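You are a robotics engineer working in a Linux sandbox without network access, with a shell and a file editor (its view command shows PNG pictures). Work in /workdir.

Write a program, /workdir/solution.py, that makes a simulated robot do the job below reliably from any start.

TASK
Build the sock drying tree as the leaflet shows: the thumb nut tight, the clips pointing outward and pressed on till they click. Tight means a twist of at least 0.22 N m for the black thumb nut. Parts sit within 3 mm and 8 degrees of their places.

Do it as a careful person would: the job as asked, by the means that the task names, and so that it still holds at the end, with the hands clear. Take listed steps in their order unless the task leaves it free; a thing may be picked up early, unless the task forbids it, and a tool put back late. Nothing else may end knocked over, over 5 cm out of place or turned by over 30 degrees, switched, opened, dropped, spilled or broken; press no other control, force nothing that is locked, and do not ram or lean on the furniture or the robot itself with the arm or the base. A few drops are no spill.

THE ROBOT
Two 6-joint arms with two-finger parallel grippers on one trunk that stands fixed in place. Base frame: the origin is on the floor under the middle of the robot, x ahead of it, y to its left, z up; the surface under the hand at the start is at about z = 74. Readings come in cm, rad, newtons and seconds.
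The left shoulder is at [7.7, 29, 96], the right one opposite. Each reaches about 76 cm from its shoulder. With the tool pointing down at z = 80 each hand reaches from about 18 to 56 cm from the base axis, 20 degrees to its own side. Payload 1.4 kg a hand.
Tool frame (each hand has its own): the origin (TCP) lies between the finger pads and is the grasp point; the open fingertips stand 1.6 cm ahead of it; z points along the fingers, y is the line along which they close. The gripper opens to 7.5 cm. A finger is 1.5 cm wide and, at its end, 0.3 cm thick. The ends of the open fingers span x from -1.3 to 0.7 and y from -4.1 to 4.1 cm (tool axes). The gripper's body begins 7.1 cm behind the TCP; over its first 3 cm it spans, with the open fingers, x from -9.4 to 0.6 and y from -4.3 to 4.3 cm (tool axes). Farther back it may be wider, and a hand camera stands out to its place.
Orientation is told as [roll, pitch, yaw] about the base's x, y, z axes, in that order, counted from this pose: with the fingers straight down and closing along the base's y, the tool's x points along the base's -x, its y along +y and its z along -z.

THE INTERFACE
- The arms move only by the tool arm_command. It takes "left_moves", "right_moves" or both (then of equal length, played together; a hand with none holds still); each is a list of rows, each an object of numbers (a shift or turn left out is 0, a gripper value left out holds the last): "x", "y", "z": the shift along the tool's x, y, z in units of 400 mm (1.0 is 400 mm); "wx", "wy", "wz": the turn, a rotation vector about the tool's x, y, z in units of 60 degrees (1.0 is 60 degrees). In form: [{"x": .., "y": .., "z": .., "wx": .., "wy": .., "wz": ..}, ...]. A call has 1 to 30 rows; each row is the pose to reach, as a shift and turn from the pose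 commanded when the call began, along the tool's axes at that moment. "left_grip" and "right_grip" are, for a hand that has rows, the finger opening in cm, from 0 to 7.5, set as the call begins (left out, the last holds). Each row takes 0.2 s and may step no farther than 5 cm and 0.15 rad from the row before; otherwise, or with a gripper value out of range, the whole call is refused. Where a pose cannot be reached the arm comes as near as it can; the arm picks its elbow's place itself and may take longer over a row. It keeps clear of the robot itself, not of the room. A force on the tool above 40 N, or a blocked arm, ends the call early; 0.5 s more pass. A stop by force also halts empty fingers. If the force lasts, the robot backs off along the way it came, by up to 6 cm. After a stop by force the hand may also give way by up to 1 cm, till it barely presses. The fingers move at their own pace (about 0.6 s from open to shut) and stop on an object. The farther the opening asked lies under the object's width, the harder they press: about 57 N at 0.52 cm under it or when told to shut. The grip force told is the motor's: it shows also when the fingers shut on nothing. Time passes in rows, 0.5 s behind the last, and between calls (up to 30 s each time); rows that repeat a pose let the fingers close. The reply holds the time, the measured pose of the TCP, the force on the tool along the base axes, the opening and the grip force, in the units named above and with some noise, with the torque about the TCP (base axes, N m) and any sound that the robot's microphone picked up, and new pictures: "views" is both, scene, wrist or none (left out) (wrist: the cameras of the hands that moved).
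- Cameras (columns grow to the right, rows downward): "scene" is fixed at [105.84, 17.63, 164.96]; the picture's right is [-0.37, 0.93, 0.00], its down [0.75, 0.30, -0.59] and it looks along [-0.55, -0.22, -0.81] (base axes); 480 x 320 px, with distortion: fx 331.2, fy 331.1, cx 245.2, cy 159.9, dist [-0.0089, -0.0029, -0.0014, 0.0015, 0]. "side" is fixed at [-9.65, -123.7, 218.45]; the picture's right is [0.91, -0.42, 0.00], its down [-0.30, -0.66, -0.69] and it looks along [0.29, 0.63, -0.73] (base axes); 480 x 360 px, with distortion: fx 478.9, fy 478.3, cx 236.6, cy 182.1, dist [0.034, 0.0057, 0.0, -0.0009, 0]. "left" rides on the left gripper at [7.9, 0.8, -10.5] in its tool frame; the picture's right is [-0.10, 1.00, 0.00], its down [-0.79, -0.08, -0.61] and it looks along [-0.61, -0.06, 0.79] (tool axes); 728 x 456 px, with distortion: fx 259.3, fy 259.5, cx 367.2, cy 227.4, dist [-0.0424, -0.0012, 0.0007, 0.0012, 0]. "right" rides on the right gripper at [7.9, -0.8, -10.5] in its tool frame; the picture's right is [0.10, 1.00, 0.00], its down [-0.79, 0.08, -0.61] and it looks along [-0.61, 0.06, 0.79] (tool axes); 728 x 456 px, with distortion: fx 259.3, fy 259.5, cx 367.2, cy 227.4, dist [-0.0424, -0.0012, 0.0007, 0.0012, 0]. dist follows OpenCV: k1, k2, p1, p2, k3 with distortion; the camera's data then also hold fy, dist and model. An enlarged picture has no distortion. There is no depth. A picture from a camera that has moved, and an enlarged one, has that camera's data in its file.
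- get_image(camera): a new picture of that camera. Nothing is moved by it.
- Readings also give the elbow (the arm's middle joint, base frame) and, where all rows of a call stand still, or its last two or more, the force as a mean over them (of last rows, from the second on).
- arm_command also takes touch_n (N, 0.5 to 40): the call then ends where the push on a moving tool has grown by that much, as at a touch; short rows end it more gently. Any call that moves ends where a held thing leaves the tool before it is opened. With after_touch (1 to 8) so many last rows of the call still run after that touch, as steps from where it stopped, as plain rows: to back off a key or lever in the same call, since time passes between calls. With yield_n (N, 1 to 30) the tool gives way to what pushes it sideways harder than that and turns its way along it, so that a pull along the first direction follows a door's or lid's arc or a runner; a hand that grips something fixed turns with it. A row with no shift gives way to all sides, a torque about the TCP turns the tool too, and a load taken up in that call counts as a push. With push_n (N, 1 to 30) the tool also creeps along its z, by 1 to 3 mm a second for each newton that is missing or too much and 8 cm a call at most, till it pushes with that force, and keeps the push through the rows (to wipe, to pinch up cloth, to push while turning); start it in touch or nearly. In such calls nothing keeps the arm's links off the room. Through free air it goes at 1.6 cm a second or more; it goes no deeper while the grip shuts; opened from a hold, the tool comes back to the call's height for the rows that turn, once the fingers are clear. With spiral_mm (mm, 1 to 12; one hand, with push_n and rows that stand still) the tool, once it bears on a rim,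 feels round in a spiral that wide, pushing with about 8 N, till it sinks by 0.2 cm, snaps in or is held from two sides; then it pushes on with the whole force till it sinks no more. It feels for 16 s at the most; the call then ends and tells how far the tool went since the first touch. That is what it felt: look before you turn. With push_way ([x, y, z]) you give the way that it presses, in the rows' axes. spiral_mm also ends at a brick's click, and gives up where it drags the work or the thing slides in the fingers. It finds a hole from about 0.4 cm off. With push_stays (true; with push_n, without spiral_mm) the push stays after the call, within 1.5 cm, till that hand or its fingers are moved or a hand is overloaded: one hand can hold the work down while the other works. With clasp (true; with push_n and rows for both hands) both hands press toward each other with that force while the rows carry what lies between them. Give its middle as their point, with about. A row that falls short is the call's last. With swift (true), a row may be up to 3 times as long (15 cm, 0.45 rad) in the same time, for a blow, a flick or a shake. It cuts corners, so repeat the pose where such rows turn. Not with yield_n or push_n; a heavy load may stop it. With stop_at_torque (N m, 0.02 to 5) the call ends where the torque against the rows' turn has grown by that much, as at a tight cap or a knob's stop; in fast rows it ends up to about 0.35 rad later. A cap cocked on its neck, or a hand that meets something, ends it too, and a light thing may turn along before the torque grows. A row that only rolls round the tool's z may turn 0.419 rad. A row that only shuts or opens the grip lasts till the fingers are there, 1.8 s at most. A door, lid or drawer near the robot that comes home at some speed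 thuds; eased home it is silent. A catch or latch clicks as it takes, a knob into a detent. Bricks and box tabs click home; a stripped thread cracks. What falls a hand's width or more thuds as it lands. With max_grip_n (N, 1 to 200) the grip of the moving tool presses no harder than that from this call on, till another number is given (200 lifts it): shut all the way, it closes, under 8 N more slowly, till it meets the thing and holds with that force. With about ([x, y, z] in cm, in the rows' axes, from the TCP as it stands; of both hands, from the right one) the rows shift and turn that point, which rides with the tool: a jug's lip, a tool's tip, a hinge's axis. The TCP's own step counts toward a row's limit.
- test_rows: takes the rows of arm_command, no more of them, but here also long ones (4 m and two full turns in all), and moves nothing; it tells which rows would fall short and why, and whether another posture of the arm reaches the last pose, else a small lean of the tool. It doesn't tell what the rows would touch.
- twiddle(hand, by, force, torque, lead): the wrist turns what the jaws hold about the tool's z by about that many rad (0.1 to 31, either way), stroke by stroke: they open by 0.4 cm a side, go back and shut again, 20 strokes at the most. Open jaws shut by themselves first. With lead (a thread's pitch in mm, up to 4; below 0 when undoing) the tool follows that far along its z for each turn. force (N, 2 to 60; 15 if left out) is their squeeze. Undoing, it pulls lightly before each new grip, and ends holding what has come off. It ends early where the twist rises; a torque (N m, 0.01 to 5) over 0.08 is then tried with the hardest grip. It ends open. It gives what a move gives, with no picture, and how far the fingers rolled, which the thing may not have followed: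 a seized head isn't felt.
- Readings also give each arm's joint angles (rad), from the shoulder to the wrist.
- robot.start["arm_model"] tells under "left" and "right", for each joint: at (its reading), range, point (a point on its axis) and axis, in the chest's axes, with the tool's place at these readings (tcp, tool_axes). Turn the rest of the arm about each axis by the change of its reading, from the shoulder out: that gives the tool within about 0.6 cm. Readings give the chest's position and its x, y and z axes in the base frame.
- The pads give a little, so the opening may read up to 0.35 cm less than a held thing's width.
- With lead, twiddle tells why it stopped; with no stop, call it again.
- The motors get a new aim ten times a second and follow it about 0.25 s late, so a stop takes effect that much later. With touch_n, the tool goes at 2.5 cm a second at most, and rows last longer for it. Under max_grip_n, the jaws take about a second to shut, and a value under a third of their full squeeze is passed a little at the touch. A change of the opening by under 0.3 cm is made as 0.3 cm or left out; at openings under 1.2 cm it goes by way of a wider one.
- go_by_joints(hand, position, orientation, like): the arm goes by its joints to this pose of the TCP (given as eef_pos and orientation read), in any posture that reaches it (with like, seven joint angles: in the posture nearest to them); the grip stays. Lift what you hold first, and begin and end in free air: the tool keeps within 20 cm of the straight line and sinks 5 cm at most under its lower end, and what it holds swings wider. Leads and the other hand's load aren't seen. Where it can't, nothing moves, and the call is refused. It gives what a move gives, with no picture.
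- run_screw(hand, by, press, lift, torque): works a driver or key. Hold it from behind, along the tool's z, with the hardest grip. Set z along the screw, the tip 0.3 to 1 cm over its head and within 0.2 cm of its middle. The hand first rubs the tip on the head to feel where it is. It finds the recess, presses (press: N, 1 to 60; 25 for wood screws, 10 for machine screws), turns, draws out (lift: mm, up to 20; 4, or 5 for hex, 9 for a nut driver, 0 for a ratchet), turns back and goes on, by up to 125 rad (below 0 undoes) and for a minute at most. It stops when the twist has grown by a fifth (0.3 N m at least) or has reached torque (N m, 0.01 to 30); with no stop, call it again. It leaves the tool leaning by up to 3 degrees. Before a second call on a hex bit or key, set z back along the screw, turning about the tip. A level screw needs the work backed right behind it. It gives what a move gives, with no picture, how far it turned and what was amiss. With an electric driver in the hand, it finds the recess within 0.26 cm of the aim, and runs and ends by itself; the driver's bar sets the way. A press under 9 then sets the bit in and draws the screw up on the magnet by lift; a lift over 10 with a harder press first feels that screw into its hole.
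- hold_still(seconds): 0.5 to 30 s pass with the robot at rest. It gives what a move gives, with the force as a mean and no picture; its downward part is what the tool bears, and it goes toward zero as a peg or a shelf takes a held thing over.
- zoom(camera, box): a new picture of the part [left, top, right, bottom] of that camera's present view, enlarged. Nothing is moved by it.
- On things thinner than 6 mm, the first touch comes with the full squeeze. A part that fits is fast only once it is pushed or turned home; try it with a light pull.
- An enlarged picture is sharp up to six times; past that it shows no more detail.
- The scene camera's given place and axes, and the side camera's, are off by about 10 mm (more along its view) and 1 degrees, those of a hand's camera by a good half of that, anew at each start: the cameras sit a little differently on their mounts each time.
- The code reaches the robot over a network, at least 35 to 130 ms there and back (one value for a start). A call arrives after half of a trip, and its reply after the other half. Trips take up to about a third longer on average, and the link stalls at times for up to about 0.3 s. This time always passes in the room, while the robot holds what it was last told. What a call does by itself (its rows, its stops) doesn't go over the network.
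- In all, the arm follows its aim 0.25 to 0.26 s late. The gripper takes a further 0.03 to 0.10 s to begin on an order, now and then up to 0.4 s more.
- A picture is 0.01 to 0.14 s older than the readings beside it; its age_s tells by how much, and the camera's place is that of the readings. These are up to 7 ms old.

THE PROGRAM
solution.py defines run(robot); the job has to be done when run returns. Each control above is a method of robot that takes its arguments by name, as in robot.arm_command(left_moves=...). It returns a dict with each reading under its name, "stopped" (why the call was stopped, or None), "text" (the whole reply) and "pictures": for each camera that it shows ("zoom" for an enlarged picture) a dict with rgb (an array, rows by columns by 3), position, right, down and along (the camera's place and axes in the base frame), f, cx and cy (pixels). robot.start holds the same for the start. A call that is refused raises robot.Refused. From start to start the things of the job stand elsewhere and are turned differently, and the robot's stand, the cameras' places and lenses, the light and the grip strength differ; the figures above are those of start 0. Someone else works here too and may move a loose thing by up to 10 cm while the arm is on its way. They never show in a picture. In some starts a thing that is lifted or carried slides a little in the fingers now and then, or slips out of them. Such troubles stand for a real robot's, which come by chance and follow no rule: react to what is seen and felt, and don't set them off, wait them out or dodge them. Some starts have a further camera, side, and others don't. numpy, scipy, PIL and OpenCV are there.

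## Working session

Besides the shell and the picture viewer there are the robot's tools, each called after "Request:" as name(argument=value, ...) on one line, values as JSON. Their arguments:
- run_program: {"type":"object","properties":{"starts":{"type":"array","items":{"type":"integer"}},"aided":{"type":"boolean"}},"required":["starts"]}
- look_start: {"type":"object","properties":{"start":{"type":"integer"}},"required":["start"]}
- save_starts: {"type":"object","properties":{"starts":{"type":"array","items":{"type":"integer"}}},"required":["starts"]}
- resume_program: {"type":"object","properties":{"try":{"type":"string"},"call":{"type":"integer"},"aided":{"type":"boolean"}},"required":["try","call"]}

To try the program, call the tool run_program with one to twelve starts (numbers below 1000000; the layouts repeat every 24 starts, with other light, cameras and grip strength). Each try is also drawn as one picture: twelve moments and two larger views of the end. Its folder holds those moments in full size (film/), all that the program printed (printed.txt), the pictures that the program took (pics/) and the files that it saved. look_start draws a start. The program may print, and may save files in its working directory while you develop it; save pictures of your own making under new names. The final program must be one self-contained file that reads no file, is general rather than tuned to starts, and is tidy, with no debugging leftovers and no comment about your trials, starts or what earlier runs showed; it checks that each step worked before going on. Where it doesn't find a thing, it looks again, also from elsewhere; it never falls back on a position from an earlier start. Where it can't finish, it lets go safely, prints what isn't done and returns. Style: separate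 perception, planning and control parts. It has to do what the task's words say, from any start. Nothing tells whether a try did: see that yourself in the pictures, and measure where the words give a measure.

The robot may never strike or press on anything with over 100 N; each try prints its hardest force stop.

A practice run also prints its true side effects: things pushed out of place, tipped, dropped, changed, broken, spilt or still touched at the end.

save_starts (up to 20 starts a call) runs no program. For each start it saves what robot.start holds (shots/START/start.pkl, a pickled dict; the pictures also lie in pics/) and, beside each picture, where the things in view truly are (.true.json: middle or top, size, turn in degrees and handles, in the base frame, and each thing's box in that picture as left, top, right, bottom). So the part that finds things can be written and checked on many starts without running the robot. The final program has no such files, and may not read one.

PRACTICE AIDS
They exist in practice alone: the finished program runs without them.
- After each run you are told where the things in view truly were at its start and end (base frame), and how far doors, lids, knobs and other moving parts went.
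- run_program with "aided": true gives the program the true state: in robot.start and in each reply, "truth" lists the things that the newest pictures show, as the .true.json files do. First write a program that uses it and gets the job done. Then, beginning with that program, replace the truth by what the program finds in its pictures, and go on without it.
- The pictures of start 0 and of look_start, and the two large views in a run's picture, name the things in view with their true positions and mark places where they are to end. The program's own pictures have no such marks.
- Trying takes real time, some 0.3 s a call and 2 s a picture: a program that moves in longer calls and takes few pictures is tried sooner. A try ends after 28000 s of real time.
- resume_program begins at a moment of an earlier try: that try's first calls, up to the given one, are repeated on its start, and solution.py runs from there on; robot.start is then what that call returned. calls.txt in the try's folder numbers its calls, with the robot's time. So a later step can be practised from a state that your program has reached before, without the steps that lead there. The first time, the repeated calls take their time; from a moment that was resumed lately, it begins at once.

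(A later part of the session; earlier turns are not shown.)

```bash
cd /workdir; sed -n '/## grasp stand/,$p' runs/017_start0/dbg/log.txt | grep -vE ' move | thing ' | cut -c1-190 | head -120
```

```text
 206 ## grasp stand right [45.06 -6.25 75.19] cost 0.232 pitch 15.0 skew 0.0
 208 glance 117 ['hub', 'arm', 'arm', 'arm', 'clamp collar', 'clip', 'clip']
 209 fit 118 new clip OK seen 27.7 out 0.97 det 0.95 col 1.00 at [51.83 38.91 74.06] yaw 20.0 tilt 0.1 d [-0.31  1.66  0.59] [ 0.06 -0.    0.56]
 210 fit 119 stand OK seen 56.8 out 0.90 det 0.92 col 1.00 at [45.04 -6.21 73.98] yaw -0.5 tilt 0.2 d [-0.21  0.39 -0.16] [ 0.09  0.09 -0.04]
 212 ease r [44.86 -6.38 86.13] miss [-0.7 -0.  -4.5  4.8 -0.   3.7] F [-0.7  0.  -0.9] w 3.8
 212 settle [-0.33 -0.01 -1.12] [-0.05 -0.02  0.25]
 213 ## gripped 1.56 of 1.57
 214 ## slide [45.12 -6.19 74.06] tilt 0.132 way [-9.52  3.19 -0.  ] [-4.  -1.7 -6.1]
 215 ## slide [35.67 -2.78 74.21] tilt 0.727 way [-0.07 -0.22 -0.  ] [ 5.7 -1.4 -8.7]
 220 fit 120 stand OK seen 56.8 out 0.93 det 0.95 col 1.00 at [35.91 -3.07 74.08] yaw -1.2 tilt 0.2 d [ 0.83 -0.28  0.77] [ 0.21  0.07 -0.03]
 220 ## checkpoint 220 sim 289 real 243
 220 ## checkpoint 220 sim 289 real 243
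 220 ## grasp drip collar right [ 52.22 -52.75  74.7 ] cost 0.125 pitch 13.913 skew 0.0
 222 glance 121 ['thumb nut', 'clip']
 223 fit 122 drip collar OK seen 80.4 out 0.88 det 0.90 col 0.94 at [ 52.21 -53.09  74.09] yaw -0.7 tilt 0.4 d [-0.12 -3.41  0.97] [-0.34 -0.08 -0.09]
 226 ease r [ 52.19 -46.75  76.16] miss [-0.7 -1.1  5.4 -8.3 -2.9  2. ] F [ 0.  -1.1  0.5] w 2.39
 226 settle [-0.36  1.2   0.57] [0.25 0.24 0.19]
 227 ease r [ 52.17 -46.7   76.13] miss [-0.5  6.4 -8.5  5.1 -1.   0.3] F [-1.3  0.5 -0.5] w 2.39
 227 settle [-0.11  0.65  0.89] [ 0.04 -0.15  0.06]
 228 ## gripped 0.29 of 0.27
 230 fit 123 held drip collar OK seen 68.8 out 0.74 det 0.59 col 0.98 at [ 52.54 -52.89  78.28] yaw 3.4 tilt 12.5 d [ 5.6  -1.12 14.37] [-12.59   0.34   4.08]
 230 fit 124 held swung drip collar OK seen 67.6 out 0.63 det 0.57 col 0.98 at [ 52.54 -52.88  78.31] yaw 1.9 tilt 12.1 d [ 5.6  -1.01 14.71] [-12.26  -0.58   2.63]
 230 ## TROUBLE the drip collar can't be mounted as it is held ['build', 'advance', 'mount']
 231 ## put down drip collar [ 51.  -54.   74.7] 0.0
 233 glance 125 ['thumb nut', 'clip', 'clip']
 234 fit 126 held drip collar OK seen 69.6 out 0.79 det 0.56 col 0.98 at [ 50.88 -53.93  77.09] yaw 3.9 tilt 0.4 d [ 5.53 -4.25 13.69] [-12.62  -0.59   3.98]
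 234 fit 127 held swung drip collar OK seen 66.4 out 0.61 det 0.51 col 0.98 at [ 50.85 -53.87  77.25] yaw 2.3 tilt 1.5 d [ 5.26 -3.62 15.27] [-11.44  -0.96   2.31]
 236 ease r [ 50.39 -47.96  76.23] miss [ 1.1 -2.6 -2.5  7.   3.3  1.2] F [-3.5  1.6 -0.2] w 0.29
 239 fit 128 drip collar OK seen 78.2 out 0.89 det 0.90 col 1.00 at [ 50.99 -53.82  74.16] yaw 0.0 tilt 0.2 d [-0.23  0.6   1.61] [-0.17 -0.07 -0.  ]
 239 ## checkpoint 239 sim 325 real 272
 239 ## grasp drip collar right [ 50.95 -53.77  74.7 ] cost 0.127 pitch 13.913 skew 0.0
 241 glance 129 ['thumb nut', 'clip', 'clip']
 242 fit 130 drip collar OK seen 79.6 out 0.91 det 0.91 col 0.94 at [ 51.01 -53.7   74.07] yaw 0.1 tilt 0.1 d [0.52 0.64 0.64] [-0.09 -0.03  0.04]
 244 ease r [ 51.01 -47.65  76.64] miss [-0.  -8.2 -0.5  1.1 -2.9  0.1] F [-1.1 -0.8 -0.1] w 2.39
 244 settle [-1.47  0.93 -4.16] [0.3  0.39 0.03]
 245 ease r [ 51.04 -47.49  76.31] miss [ 2.8 -1.4 -0.2 -3.6 -0.6 -1.2] F [-0.9 -0.3 -0.2] w 2.39
 245 settle [-1.78 -0.72 -0.8 ] [ 0.13  0.29 -0.22]
 246 ## gripped 0.23 of 0.27
 248 fit 131 held drip collar OK seen 74.0 out 0.86 det 0.89 col 0.92 at [ 50.73 -53.72  77.94] yaw 0.5 tilt 12.2 d [-0.25 -0.4  12.1 ] [-12.17   0.46   0.25]
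 248 ## mount drip collar right [35.92 -3.18 75.8 ] 88.804 strain 0.374
 250 fit 132 stand OK seen 43.6 out 0.89 det 0.90 col 1.00 at [35.81 -3.08 74.13] yaw -1.2 tilt 0.3 d [-1.08  0.99  1.24] [ 0.18  0.16 -0.02]
 251 fit 133 held drip collar OK seen 74.0 out 0.83 det 0.89 col 0.93 at [39.97 -3.4  94.68] yaw 88.9 tilt 0.2 d [ 3.12 -0.26 12.  ] [ -0.69 -12.24   0.32]
 251 fit 134 held swung drip collar OK seen 74.2 out 0.87 det 0.89 col 0.93 at [39.97 -3.39 94.68] yaw 90.3 tilt 0.5 d [ 3.14 -0.24 11.93] [ -0.58 -12.47   1.71]
 254 ease r [30.08 -2.92 95.04] miss [ 0.6  2.4 -1.2  0.9  1.1  0.5] F [ 0.3  0.5 -0.9] w 0.23
 254 settle [ 0.29 -0.41  0.61] [ 0.03 -0.11 -0.01]
 255 fit 135 stand OK seen 21.8 out 1.00 det 0.91 col 1.00 at [35.91 -3.23 74.1 ] yaw -1.2 tilt 0.0 d [-0.17 -0.87  0.92] [-0.05 -0.05 -0.05]
 256 fit 136 held drip collar OK seen 74.0 out 0.85 det 0.91 col 0.93 at [35.97 -3.06 92.58] yaw 89.2 tilt 0.0 d [ 3.23 -0.26 12.03] [ -0.61 -12.32   0.31]
 256 fit 137 held swung drip collar OK seen 73.6 out 0.86 det 0.90 col 0.92 at [35.98 -3.06 92.58] yaw 92.1 tilt 0.3 d [ 3.24 -0.24 11.98] [ -0.33 -12.55   3.2 ]
 256 ## offset [ 0.12 -0.05 16.77] gate 16.4 [-0.02 -0.1   0.1 ] True
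 257 ease r [30.11 -2.98 93.86] miss [-0.1 -2.7 -1.8  1.  -1.3  0.2] F [-0.2 -0.7 -0.4] w 0.23
 258 fit 138 stand OK seen 21.0 out 1.00 det 0.90 col 1.00 at [35.86 -3.2  74.03] yaw -1.2 tilt 0.1 d [-0.49 -0.25  0.26] [-0.02  0.02 -0.01]
 259 fit 139 held drip collar OK seen 74.0 out 0.83 det 0.90 col 0.95 at [36.04 -3.18 91.52] yaw 89.0 tilt 0.4 d [ 3.17 -0.3  12.09] [ -0.65 -12.34   0.27]
 259 fit 140 held swung drip collar OK seen 74.0 out 0.84 det 0.90 col 0.93 at [36.04 -3.17 91.51] yaw 89.1 tilt 0.6 d [ 3.18 -0.28 12.03] [ -0.67 -12.55   0.39]
 259 ## offset [ 0.01 -0.13 15.71] gate 16.4 [ 0.13 -0.42 -0.1 ] True
 261 ease r [30.11 -2.95 92.93] miss [ 0.2 -0.2 -0.8 -1.2 -0.5 -2.5] F [0.9 0.8 0. ] w 0.23
 261 settle [-0.55 -0.64 -0.52] [-0.1   0.13 -0.15]
 262 fit 141 stand OK seen 19.0 out 0.97 det 0.89 col 1.00 at [35.84 -3.14 74.03] yaw -1.2 tilt 0.1 d [-0.46  0.42  0.23] [0.06 0.02 0.02]
 263 fit 142 held drip collar OK seen 74.0 out 0.86 det 0.90 col 0.94 at [36.   -3.14 90.58] yaw 89.2 tilt 0.3 d [ 3.2  -0.25 12.09] [ -0.61 -12.35   0.31]
 263 ## offset [ 0.04 -0.1  14.77] gate 14.2 [-0.05 -0.33  0.09] True
 264 ease r [30.03 -3.   91.53] miss [-0.  -2.1  2.4 -2.  -1.1  4.6] F [ 0.6  1.  -0.6] w 0.23
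 265 fit 143 stand OK seen 18.4 out 1.00 det 0.97 col 0.98 at [35.91 -3.24 74.02] yaw -1.2 tilt 0.0 d [ 0.32 -0.63  0.14] [-0.05 -0.05 -0.04]
 266 fit 144 held drip collar OK seen 74.0 out 0.84 det 0.88 col 0.92 at [35.92 -3.19 89.18] yaw 88.9 tilt 0.2 d [ 3.23 -0.28 12.06] [ -0.68 -12.34   0.29]
 266 fit 145 held swung drip collar OK seen 74.4 out 0.87 det 0.89 col 0.91 at [35.92 -3.19 89.17] yaw 90.3 tilt 0.4 d [ 3.23 -0.27 12.  ] [ -0.57 -12.58   1.69]
 266 ## offset [ 0.01 -0.02 13.37] gate 14.2 [ 0.09 -0.19 -0.24] True
 268 ease r [30.   -3.07 88.87] miss [-0.2 -0.7  2.6  0.7 -0.2 -1.1] F [-0.2 -1.2 -0.7] w 0.23
 268 settle [0.37 0.71 0.3 ] [ 0.1  -0.05 -0.05]
 269 fit 146 stand OK seen 23.6 out 0.98 det 0.89 col 0.98 at [35.84 -3.17 74.02] yaw -1.3 tilt 0.3 d [-0.4   0.27  0.13] [ 0.15  0.2  -0.07]
 270 fit 147 held drip collar BAD seen 70.6 out 0.37 det 0.42 col 0.96 at [35.89 -3.27 86.42] yaw 89.2 tilt 5.0 d [ 2.82 -0.44 11.22] [-3.32 -8.    0.68]
 270 fit 148 held swung drip collar OK seen 69.2 out 0.82 det 0.61 col 0.94 at [36.18 -3.12 86.29] yaw 91.2 tilt 0.9 d [5.79 1.07 9.89] [  0.71 -12.07   2.26]
 270 ## offset [ 0.08 -0.26 10.48] gate 10.2 [ 0.85 -0.06 -0.02] True
 271 ease r [29.99 -2.98 87.88] miss [-1.7 -1.6 -5.6 -0.7 -2.   2.1] F [-0.8  0.2 -0.2] w 0.23
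 272 fit 149 stand OK seen 23.6 out 0.95 det 0.92 col 0.95 at [35.89 -3.2  74.02] yaw -1.2 tilt 0.2 d [-0.17 -0.06  0.05] [ 0.04  0.06 -0.04]
 273 fit 150 held drip collar OK seen 70.0 out 0.84 det 0.87 col 0.96 at [35.94 -3.19 85.57] yaw 87.8 tilt 1.6 d [-2.37 -1.14  1.9 ] [-1.03 -0.84 -0.77]
 273 fit 151 held swung drip collar OK seen 70.2 out 0.85 det 0.88 col 0.96 at [35.94 -3.19 85.58] yaw 88.1 tilt 1.5 d [-2.4  -1.18  2.01] [-1.08 -0.71 -0.44]
 273 ## offset [ 0.01 -0.02  9.76] gate 10.2 [-0.78 -1.51 -0.29] True
 273 ## stuck -0.442 [0.11 0.18 0.  ]
 275 ease r [30.16 -2.94 88.99] miss [ 0.5 -1.8  2.8  1.1 -3.9  2.5] F [ 0.   0.4 -1.2] w 0.23
 275 settle [ 0.26  1.19 -0.22] [0.2  0.1  0.14]
 276 ease r [30.13 -2.84 88.99] miss [ 1.7 -0.2  0.1  2.1 -0.7 -1.2] F [-0.2 -0.7 -1. ] w 0.23
 276 settle [ 0.55 -0.16 -0.13] [ 0.08 -0.02 -0.15]
 277 fit 152 stand OK seen 23.8 out 0.98 det 0.96 col 0.98 at [35.85 -3.17 74.05] yaw -1.2 tilt 0.2 d [-0.57  0.24  0.39] [0.03 0.07 0.01]
 278 fit 153 held drip collar OK seen 71.2 out 0.84 det 0.90 col 0.96 at [36.04 -3.01 86.52] yaw 88.2 tilt 0.1 d [-2.34 -1.18  1.89] [-1.05 -0.8  -0.76]
 278 fit 154 held swung drip collar OK seen 70.6 out 0.87 det 0.90 col 0.93 at [36.02 -3.02 86.55] yaw 88.7 tilt 0.2 d [-2.52 -1.31  2.13] [-1.15 -0.68 -0.27]
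 278 ## offset [ 0.18 -0.11 10.71] gate 10.2 [-0.15 -0.15  0.14] True
 279 ease r [30.19 -2.78 88.24] miss [  1.2  -9.8 -12.3  16.8  -2.5   5.8] F [-0.4  0.8  1.9] w 0.23
 280 fit 155 stand OK seen 23.8 out 0.98 det 0.96 col 0.98 at [35.87 -3.19 74.  ] yaw -1.2 tilt 0.2 d [-0.37 -0.04 -0.15] [ 0.01  0.07 -0.01]
 281 fit 156 held drip collar OK seen 70.2 out 0.87 det 0.87 col 0.96 at [36.14 -2.98 86.08] yaw 87.7 tilt 2.7 d [-1.96 -1.34  4.3 ] [-1.09 -3.06 -0.83]
 281 ## offset [ 0.21 -0.21 10.27] gate 10.2 [ 0.11 -2.79 -0.34] True
 281 ## stuck 0.071 [-0.03 -0.05  0.  ]
 283 ease r [30.17 -3.   88.86] miss [-2.2  4.6 -2.1 -2.7  2.7  2.6] F [ 0.  -0.6 -0.9] w 0.23
 283 settle [-0.76 -0.38  1.27] [-0.13 -0.12  0.28]
 284 ease r [30.08 -3.08 88.94] miss [-0.8  0.1  1.3 -0.4  1.   1.2] F [-0.5  0.8 -0.6] w 0.23
 284 settle [0.13 0.31 0.39] [-0.02 -0.07  0.11]
 285 fit 157 stand OK seen 23.2 out 0.97 det 0.94 col 0.97 at [35.91 -3.18 74.04] yaw -1.2 tilt 0.2 d [ 0.06 -0.01  0.33] [ 0.04  0.04 -0.04]
 286 fit 158 held drip collar OK seen 70.6 out 0.85 det 0.88 col 0.95 at [35.84 -3.21 86.25] yaw 87.9 tilt 2.0 d [-2.21 -1.21  2.29] [-1.1  -1.04 -0.74]
 286 ## offset [-0.03  0.09 10.44] gate 10.2 [-0.03  1.89 -0.09] True
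 287 ease r [30.08 -3.   87.83] miss [ 1.2 -4.7 -2.9  3.  -1.3  0. ] F [ 0.  -0.5 -0.3] w 0.23
 288 fit 159 stand OK seen 23.4 out 0.98 det 0.92 col 0.98 at [35.85 -3.19 74.  ] yaw -1.2 tilt 0.2 d [-0.55 -0.13 -0.1 ] [ 0.    0.1  -0.02]
 289 fit 160 held drip collar OK seen 70.2 out 0.85 det 0.90 col 0.95 at [35.98 -3.15 85.39] yaw 88.1 tilt 0.4 d [-2.32 -1.24  2.09] [-1.05 -0.92 -0.8 ]
 289 fit 161 held swung drip collar OK seen 69.6 out 0.87 det 0.90 col 0.93 at [35.96 -3.16 85.41] yaw 88.6 tilt 0.2 d [-2.5  -1.36  2.32] [-1.17 -0.82 -0.25]
 289 ## offset [ 0.04 -0.05  9.58] gate 10.2 [ 0.22 -0.37  0.06] True
 291 ease r [30.05 -2.95 78.38] miss [ 0.3 -3.9  1.4 -0.2  1.6  0. ] F [-0.5 -0.9  0.8] w 0.23
 292 fit 162 stand OK seen 29.8 out 0.92 det 0.90 col 0.92 at [35.86 -3.09 74.  ] yaw -1.1 tilt 0.3 d [-0.42  0.89 -0.1 ] [0.14 0.1  0.05]
 293 fit 163 held drip collar OK seen 64.6 out 0.86 det 0.88 col 0.88 at [35.97 -3.17 75.95] yaw 88.0 tilt 0.5 d [-2.18 -1.2   2.26] [-0.96 -1.17 -0.78]
 293 ## offset [ 0.   -0.06  0.14] gate 0 [ 0.16 -0.57 -0.05] True
 296 fit 164 stand OK seen 48.4 out 0.80 det 0.81 col 0.94 at [35.88 -3.11 74.06] yaw -1.2 tilt 0.2 d [-0.26  0.63  0.54] [0.12 0.04 0.01]
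 297 fit 165 drip collar OK seen 69.0 out 0.99 det 0.95 col 0.98 at [35.92 -3.16 75.94] yaw 88.8 tilt 0.5 d [0.19 0.   1.3 ] [ 0.43 -0.23 -0.01]
 297 ## confirm drip collar (np.True_, np.True_) [0.2  0.01 1.27] [ 0.42 -0.23 -0.  ]
 297 ## checkpoint 297 sim 455 real 405
 299 fit 166 stand OK seen 55.4 out 0.87 det 0.88 col 1.00 at [35.99 -3.27 74.04] yaw -1.3 tilt 0.0 d [ 0.92 -1.05  0.31] [-0.04 -0.07 -0.09]
 300 hex 167 best 20 [ 3.9  3.7  5.8  6.7  9.2  6.4  7.1 10.7  9.5  9.4  7.1  4.4  3.2  3.   3.1  3.3  3.   2.9  3.4  2.8]
 302 fit 168 stand OK seen 55.4 out 0.92 det 0.88 col 1.00 at [35.8  -3.07 73.98] yaw -1.2 tilt 0.3 d [-0.91  1.15 -0.36] [0.15 0.15 0.  ]
 303 hex 169 best 26 [2.9 4.8 6.2 7.  7.5 7.4 7.2 8.2 9.3 9.3 7.2 4.9 3.7 3.6 4.2 6.6 3.4 7.6 5.7 3. ]
 305 fit 170 stand OK seen 55.4 out 0.94 det 0.92 col 1.00 at [35.92 -3.25 74.05] yaw -1.3 tilt 0.1 d [ 0.29 -0.81  0.43] [-0.03 -0.01 -0.05]
 306 hex 171 best 25 [ 3.9  5.   6.5  6.5  6.4  6.5  6.3  7.6 10.7  9.7  6.3  4.9  3.4  3.7  6.5  8.3  3.8  4.7  3.4  3.7]
 306 ## hexagon 25 [10.8 13.5 18.5 20.2 23.1 20.3 20.6 26.5 29.5 28.4 20.6 14.2 10.4 10.4 13.8 18.1 10.3 15.2 12.5  9.5]
 306 ## grasp hub left [39.13 33.82 74.39] cost 1.171 pitch 15.0 skew 0.0
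 309 glance 172 ['arm', 'arm', 'clamp collar', 'clip', 'clip', 'clip']
 310 fit 173 new clip BAD seen 21.1 out 0.37 det 0.39 col 0.42 at [ 47.38 -23.3   74.05] yaw -72.6 tilt 0.0 d [-27.39  21.98   0.51] [   0.02   -0.06 -176.9 ]
 311 fit 174 hub OK seen 134.4 out 0.96 det 0.94 col 1.00 at [39.21 33.68 73.96] yaw 3.9 tilt 0.0 d [ 0.74 -1.46 -0.31] [-0.12 -0.05 -0.17]
```

```bash
cd /workdir; grep -B8 -A3 "TROUBLE the clip" runs/017_start6/dbg/log.txt | cut -c1-190; sed -n '/## grasp stand/,$p' runs/017_start6/dbg/log.txt | grep -E '##' | grep -v ' thing ' | cut -c1-190 | head -70
```

```text
 117 fit 85 thumb nut OK seen 15.8 out 0.98 det 0.99 col 0.70 at [45.03 21.12 74.34] yaw 40.3 tilt 0.5 d [0.8  0.91 3.4 ] [-0.1  -0.48  0.07]
 117 ## checkpoint 117 sim 105 real 102
 117 ## grasp clip right [ 31.06 -17.49  74.63] cost 1.106 pitch 0.0 skew 0.0
 118 move l [ 24.11  42.6  100.17] miss [-4.7 -2.1  1.1 -3.   2.3  0.1] F [1.1 1.8 1.7] w 4.68
 119 move r [ 30.81 -17.45  79.31] miss [ 1.2 -0.8  7.5 -3.6  6.3 -3.7] F [-0.7 -0.9  0.6] w 3.04
 120 glance 86 ['clip', 'clip']
 121 fit 87 new clip OK seen 28.6 out 0.99 det 0.99 col 0.86 at [ 32.76 -12.41  73.93] yaw -9.1 tilt 0.2 d [-28.79   4.8   -0.67] [  0.25   0.11 179.99]
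 121 ## gone clip [ 31.05 -17.5   74.63]
 121 ## TROUBLE the clip is not where it was seen ['build', 'set_up_stand', 'take', 'grasp']
 122 move r [ 30.9  -17.48  79.39] miss [-2.1  0.8 -0.6  0.2  1.2 -1.4] F [ 0.5 -0.1 -1. ] w 3.04
 122 ## checkpoint 122 sim 115 real 109
 122 ## grasp clip right [ 34.91 -12.71  74.6 ] cost 1.2 pitch 0.0 skew 0.0
 192 ## grasp stand left [34.7   9.78 75.2 ] cost 0.161 pitch 15.0 skew 0.0
 199 ## gripped 1.52 of 1.57
 200 ## slide [34.79  9.85 74.06] tilt 0.061 way [  0.81 -12.85  -0.  ] [ 0.8  0.4 -4.8]
 201 ## slide [34.78 -3.8  74.33] tilt 1.195 way [ 0.82  0.8  -0.  ] [  1.2  -0.1 -17. ]
 202 ## slide [36.68 -2.24 74.19] tilt 0.29 way [-1.08 -0.76 -0.  ] [-3.  -3.9 -0.9]
 203 ## slide [34.98 -3.32 74.33] tilt 0.606 way [ 0.62  0.32 -0.  ] [  3.9   0.3 -16.3]
 209 ## checkpoint 209 sim 290 real 246
 209 ## checkpoint 209 sim 290 real 246
 209 ## grasp drip collar right [ 41.95 -35.47  74.71] cost 0.165 pitch 13.913 skew 0.0
 218 ## gripped 0.23 of 0.27
 220 ## TROUBLE the drip collar can't be mounted as it is held ['build', 'advance', 'mount']
 221 ## put down drip collar [ 42.  -33.   74.7] 0.0
 230 ## checkpoint 230 sim 330 real 277
 230 ## grasp drip collar right [ 42.03 -32.92  74.7 ] cost 0.161 pitch 13.913 skew 0.0
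 237 ## gripped 0.23 of 0.27
 239 ## mount drip collar right [36.01 -2.04 75.8 ] 75.242 strain 0.637
 248 ## offset [ 0.04  0.03 16.8 ] gate 16.4 [0.07 0.31 0.03] True
 251 ## offset [ 0.02 -0.11 15.64] gate 16.4 [ 0.15 -0.27  0.  ] True
 255 ## offset [ 0.06  0.01 14.86] gate 14.2 [ 0.34 -0.05 -0.09] True
 258 ## offset [ 0.13  0.03 13.37] gate 14.2 [0.37 0.09 0.06] True
 262 ## offset [ 0.08 -0.05 10.76] gate 10.2 [ 0.11 -0.13  0.05] True
 265 ## offset [ 0.05 -0.06  9.59] gate 10.2 [ 0.27 -0.16 -0.15] True
 269 ## offset [-0.    0.    0.31] gate 0 [ 0.06 -0.52  0.19] True
 272 ## offset [-0.06  0.03  0.24] gate 0 [ 0.27 -0.25 -0.05] True
 276 ## confirm drip collar (np.True_, np.True_) [-0.35 -0.89  2.08] [ 0.64 -0.02  0.  ]
 276 ## checkpoint 276 sim 434 real 388
 285 ## hexagon 31 [20.7 18.3 15.1 13.5 12.8 12.7 16.2 14.4 16.4 23.8 35.7 31.8 20.6 17.8 16.2 16.3 25.5 17.7 18.5 21. ]
 285 ## grasp hub left [30.13 43.52 74.39] cost 1.5 pitch 15.0 skew 0.0
 294 ## gripped 1.83 of 2.0
 296 ## mount hub left [36.06 -1.96 86.02] -89.0 strain 0.26
 305 ## offset [-0.03 -0.09  6.12] gate 6.2 [ 0.4   0.49 -0.13] True
 308 ## offset [-0.09 -0.05  5.4 ] gate 6.2 [-0.28  0.15  0.06] True
 313 ## offset [-0.05  0.1   4.63] gate 4.0 [-0.29 -0.03  0.31] True
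 316 ## offset [0.04 0.12 3.26] gate 4.0 [-0.4  -0.34  0.03] True
 320 ## offset [0.13 0.11 0.19] gate 0 [-0.1  -0.08 -2.04] True
 324 ## confirm hub (np.True_, np.True_) [ 1.05 -1.04 -0.84] [-0.05 -0.07  1.66]
 324 ## checkpoint 324 sim 530 real 488
 324 ## cal left [-0.58 -1.15 -0.07 -2.34  0.1  -0.68  0.    0.09  0.01  0.19  0.61  0.  ] mount [ 0.2  -0.05 -0.5  -0.67 -0.47 -0.44] bias [-1.86 -5.62 -4.1  -1.51  2.1  -0.26]
 324 ## cal right [-0.91 -1.44  0.44 -1.84  1.4  -1.72  0.    0.07  0.12  0.21  0.73  0.  ] mount [-0.34  0.51  0.17  0.4  -0.08 -0.07] bias [-2.06 -2.34 -0.33 -1.49 -2.48 -1.88]
 324 ## leaflet (array([64.5,  2.5, 74. ]), -4)
 324 ## time real 488 cpu 36 sim 530
```

```bash
cd /workdir && ls && wc -l src/*.py && cat dev/cfg.py && cat build.py && cat dev/devtools.py
```

```text
build.py
dev
m0.png
m1.png
pics
runs
shots
solution.py
src
start0
v.png
v2.png
   113 src/a_geom.py
   106 src/b_shape.py
   180 src/c_parts.py
   109 src/d_robot.py
   333 src/e_vision.py
   128 src/f_world.py
   191 src/g_eyes.py
   328 src/h_plan.py
   164 src/i_hand.py
   373 src/j_job.py
  2025 total
RESUME='/workdir/dev/resume.pkl'
STOP=3
TROUBLES=2
#!/usr/bin/env python3
import sys,glob,re
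final='final' in sys.argv
text=''.join(open(f).read() for f in sorted(glob.glob('/workdir/src/*.py')))
if final:
    text=''.join(l for l in text.splitlines(True) if not l.rstrip().endswith('# dev'))
else:
    text=text.replace('import itertools\n','import itertools\nimport sys; sys.path.insert(0,"/workdir/dev")\nfrom devtools import DEV; DEV.G=globals()\n',1)
open('/workdir/solution.py','w').write(text)
if not final: open('/workdir/dev/sol.py','w').write(text)
compile(text,'solution.py','exec')
import numpy as np, cv2, pickle, time, os, sys
np.set_printoptions(precision=2,suppress=True,linewidth=200)
class DevStop(Exception): pass
class Dev:
    Stop=DevStop
    def __init__(s): s.n=0; s.k=0; s.f=None; s.G=None; s.truth=None; s.t0=time.time(); s.clock=0; s.moves=[]
    def begin(s,robot):
        os.makedirs('dbg',exist_ok=True); s.f=open('dbg/log.txt','w',buffering=1); s.robot=robot; s.state=None
        cfg=dict(); exec(open('/workdir/dev/cfg.py').read(),cfg); s.cfg=cfg
        if robot.start.get('clock',1)>0.5 or 'left_eef_pos' not in robot.start:
            s.state=pickle.load(open(cfg['RESUME'],'rb')); s.n=s.state['n']; s.k=s.state['k']
            class P:
                start=s.state['start']
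                def __getattr__(_,a): return getattr(robot,a)
            s.robot=P()
        return s.robot
    def checkpoint(s,job):
        w=job.world; T=w.things
        st=dict(n=s.n,k=s.k,start=s.robot.start,errors=w.errors,mounts=w.mounts,cov=w.covariance,table=w.table and w.table.__dict__,
            things=[dict(t.__dict__,kind=t.kind.name,seat=t.seat and (T.index(t.seat.anchor),t.seat.offset,t.seat.gates)) for t in T],
            hands=[dict({k:v for k,v in h.__dict__.items() if k not in('robot','world','held')},held=h.held and dict(h.held.__dict__,kind=h.held.kind.name)) for h in job.hands],gains=job.eyes.gains,site=job.planner.site,
            job={k:v for k,v in job.__dict__.items() if isinstance(v,(bool,int,float,np.ndarray))},active=job.active and job.active.name)
        pickle.dump(st,open(f'dbg/ck{s.n:04d}.pkl','wb')); s.log('checkpoint',s.n,'sim %.0f real %.0f'%(s.clock,time.time()-s.t0))
        stop=s.cfg.get('STOP')
        if stop and sum(t.mounted for t in T)>=stop: s.world(job); job.MOST_TROUBLES=-1; raise DevStop
    def restore(s,job,st=None):
        st=st or s.state; G=s.G
        if not st: return
        w=job.world; K={k.name:k for k in G['KINDS']}
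        w.errors,w.mounts,w.covariance=st['errors'],st['mounts'],st['cov']
        if st['table']: w.table=G['TableMap'].__new__(G['TableMap']); w.table.__dict__.update(st['table'])
        for d in st['things']:
            t=G['Thing'](None,None,None); t.__dict__.update(d); t.kind=K[d['kind']]; w.things.append(t)
        for t in w.things:
            if t.seat: t.seat=G['Seat'](w.things[t.seat[0]],*t.seat[1:])
        for h,d in zip(job.hands,st['hands']):
            h.__dict__.update(d)
            if h.held: h.held=G['Held'](**dict(h.held,kind=K[h.held['kind']]))
            if h.name==st['active']: job.active=h
        job.eyes.gains=st['gains']; job.planner.site=st['site']; job.__dict__.update(st['job'])
    def trouble(s,job,t):
        import traceback
        s.log('TROUBLE',t,[f.name for f in traceback.extract_tb(t.__traceback__)]); s.troubles=getattr(s,'troubles',0)+1
        if s.troubles>s.cfg.get('TROUBLES',99): s.world(job); raise DevStop
    def guard(s):
        import contextlib; return contextlib.suppress(DevStop)
    def call(s): s.n+=1
    def note(s,*a):
        if s.f: print(f'{s.n:4d}',*[round(float(x),3) if isinstance(x,(float,np.floating)) else x for x in a],file=s.f)
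    def log(s,*a): s.note('##',*a)
    def reply(s,hand,r):
        s.clock=r.get('clock',0)
        extra=[l for l in r['text'].split('\n') if not l.startswith(('left_','right_','chest','clock')) and 'joints allow' not in l and l.strip()]
        if extra or r['stopped']: s.log('reply',r['stopped'],extra)
    def follow(s,h,goal,shake):
        s.note('move' if shake is None else 'ease',h.name[0],h.tool[:3,3],'miss',np.round((h.q-goal)*1000,1),'F',h.force,'w',h.width)
    def raw(s,view): return cv2.imencode('.jpg',np.round(view.rgb/view.gain*255).astype(np.uint8),[1,96,cv2.IMWRITE_JPEG_SAMPLING_FACTOR,cv2.IMWRITE_JPEG_SAMPLING_FACTOR_444])[1]
    def fit(s,name,view,shape,guess,spread,blockers,starts,fit):
        if not view or not fit: s.note('fit',name,'no view'); return
        G=s.G; d=G['between'](guess,fit.place); s.k+=1
        s.note('fit',s.k,name,'OK' if fit.good else 'BAD','seen %.1f out %.2f det %.2f col %.2f'%(fit.seen,fit.outline,fit.detail,fit.colour),'at',fit.place[:3,3],'yaw %.1f tilt %.1f'%(G['yaw_of'](fit.place)*57.3,G['tilt_of'](fit.place)*57.3),'d',d[:3]*10,d[3:]*57.3)
        if not s.f: return
        pickle.dump(dict(n=s.n,name=name,lens=(view.place,view.focal,view.centre,view.bend),gain=view.gain,raw=s.raw(view),shape=s.key(shape),guess=guess,spread=spread,blockers=[(s.key(a),b) for a,b in blockers],starts=starts,place=fit.place),open(f'dbg/f{s.k:03d}.pkl','wb'))
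    def key(s,shape):
        for k in s.G['KINDS']:
            if k.shape is shape: return k.name
        return float(2*np.abs(shape.corners[0][:,1]).min())
    def draw(s,view,shape,place,blockers,text):
        im=np.ascontiguousarray((np.clip(view.rgb,0,1)*255).astype(np.uint8)[:,:,::-1]); e=s.G['visible_edges'](view,shape,place,blockers)
        for u,o in zip(e.pixels,e.outline): cv2.circle(im,tuple(np.round(u*8).astype(int).tolist()),7,(255,0,255) if o else (255,255,0),-1,cv2.LINE_AA,3)
        cv2.putText(im,text,(4,445),0,.7,(0,255,255),2); return im
    def glance(s,view,covered,found):
        s.k+=1; s.note('glance',s.k,[k.name for k,_,_ in found])
        if not s.f: return
        im=np.ascontiguousarray((np.clip(view.rgb,0,1)*255).astype(np.uint8)[:,:,::-1]); cv2.drawContours(im,cv2.findContours(covered,0,1)[0],-1,(0,255,255),1)
        for k,u,y in found: cv2.putText(im,k.name[:4],tuple(u.astype(int).tolist()),0,.45,(255,0,255),1)
        cv2.putText(im,str(s.k),(4,445),0,.7,(0,255,255),2); cv2.imwrite(f'dbg/f{s.k:03d}.jpg',im)
        pickle.dump(dict(n=s.n,name='glance',lens=(view.place,view.focal,view.centre,view.bend),gain=view.gain,raw=s.raw(view),covered=np.packbits(covered)),open(f'dbg/f{s.k:03d}.pkl','wb'))
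    def hexagon(s,view,stand,yaws,scores,blockers):
        s.k+=1; s.note('hex',s.k,'best %.0f'%(yaws[scores.argmax()]*57.3),np.round(scores[::3],1))
        if view and s.f:
            im=np.ascontiguousarray((np.clip(view.rgb,0,1)*255).astype(np.uint8)[:,:,::-1]); cv2.imwrite(f'dbg/f{s.k:03d}.jpg',im)
            pickle.dump(dict(n=s.n,name='hex',lens=(view.place,view.focal,view.centre,view.bend),gain=view.gain,raw=s.raw(view),place=stand.place,blockers=[(s.key(a),b) for a,b in blockers]),open(f'dbg/f{s.k:03d}.pkl','wb'))
    def world(s,job):
        G=s.G; w=job.world
        for t in sorted(w.things,key=lambda t:t.kind.name):
            c={'arm':4.3,'clip':2.2}.get(t.kind.name,0); s.log('thing',t.kind.name,G['apply'](t.place,(c,0,0)),'yaw %.1f tilt %.1f'%(G['yaw_of'](t.place)*57.3,G['tilt_of'](t.place)*57.3),t.sightings,'mounted'*t.mounted)
        for h in job.hands: s.log('cal',h.name,w.errors[h.name][:12]*57.3,'mount',G['between'](h.given_mount,w.mounts[h.name])*[1,1,1,57,57,57],'bias',h.bias*1000)
        if w.table:
            L=w.table.leaflet; s.log('leaflet',None if L is None else (L[:3,3],round(G['yaw_of'](L)*57.3)))
            im=cv2.cvtColor(np.clip(w.table.inland*20+(w.table.inland>0)*80,0,255).astype(np.uint8),8); P=lambda p:tuple(((p[:2]-w.table.ORIGIN)/w.table.CELL)[::-1].astype(int).tolist())
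            for t in w.things:
                for p in G['apply'](t.place,t.kind.probes): cv2.circle(im,P(p),1,(0,0,255),-1)
            if L is not None: cv2.line(im,P(G['apply'](L,(0,21,0))),P(G['apply'](L,(0,-21,0))),(0,255,0),1)
            cv2.imwrite('dbg/map.png',im)
        s.log('time real %.0f cpu %.0f sim %.0f'%(time.time()-s.t0,time.process_time(),s.clock)); pickle.dump(s.moves,open('dbg/moves.pkl','wb'))
DEV=Dev()
```

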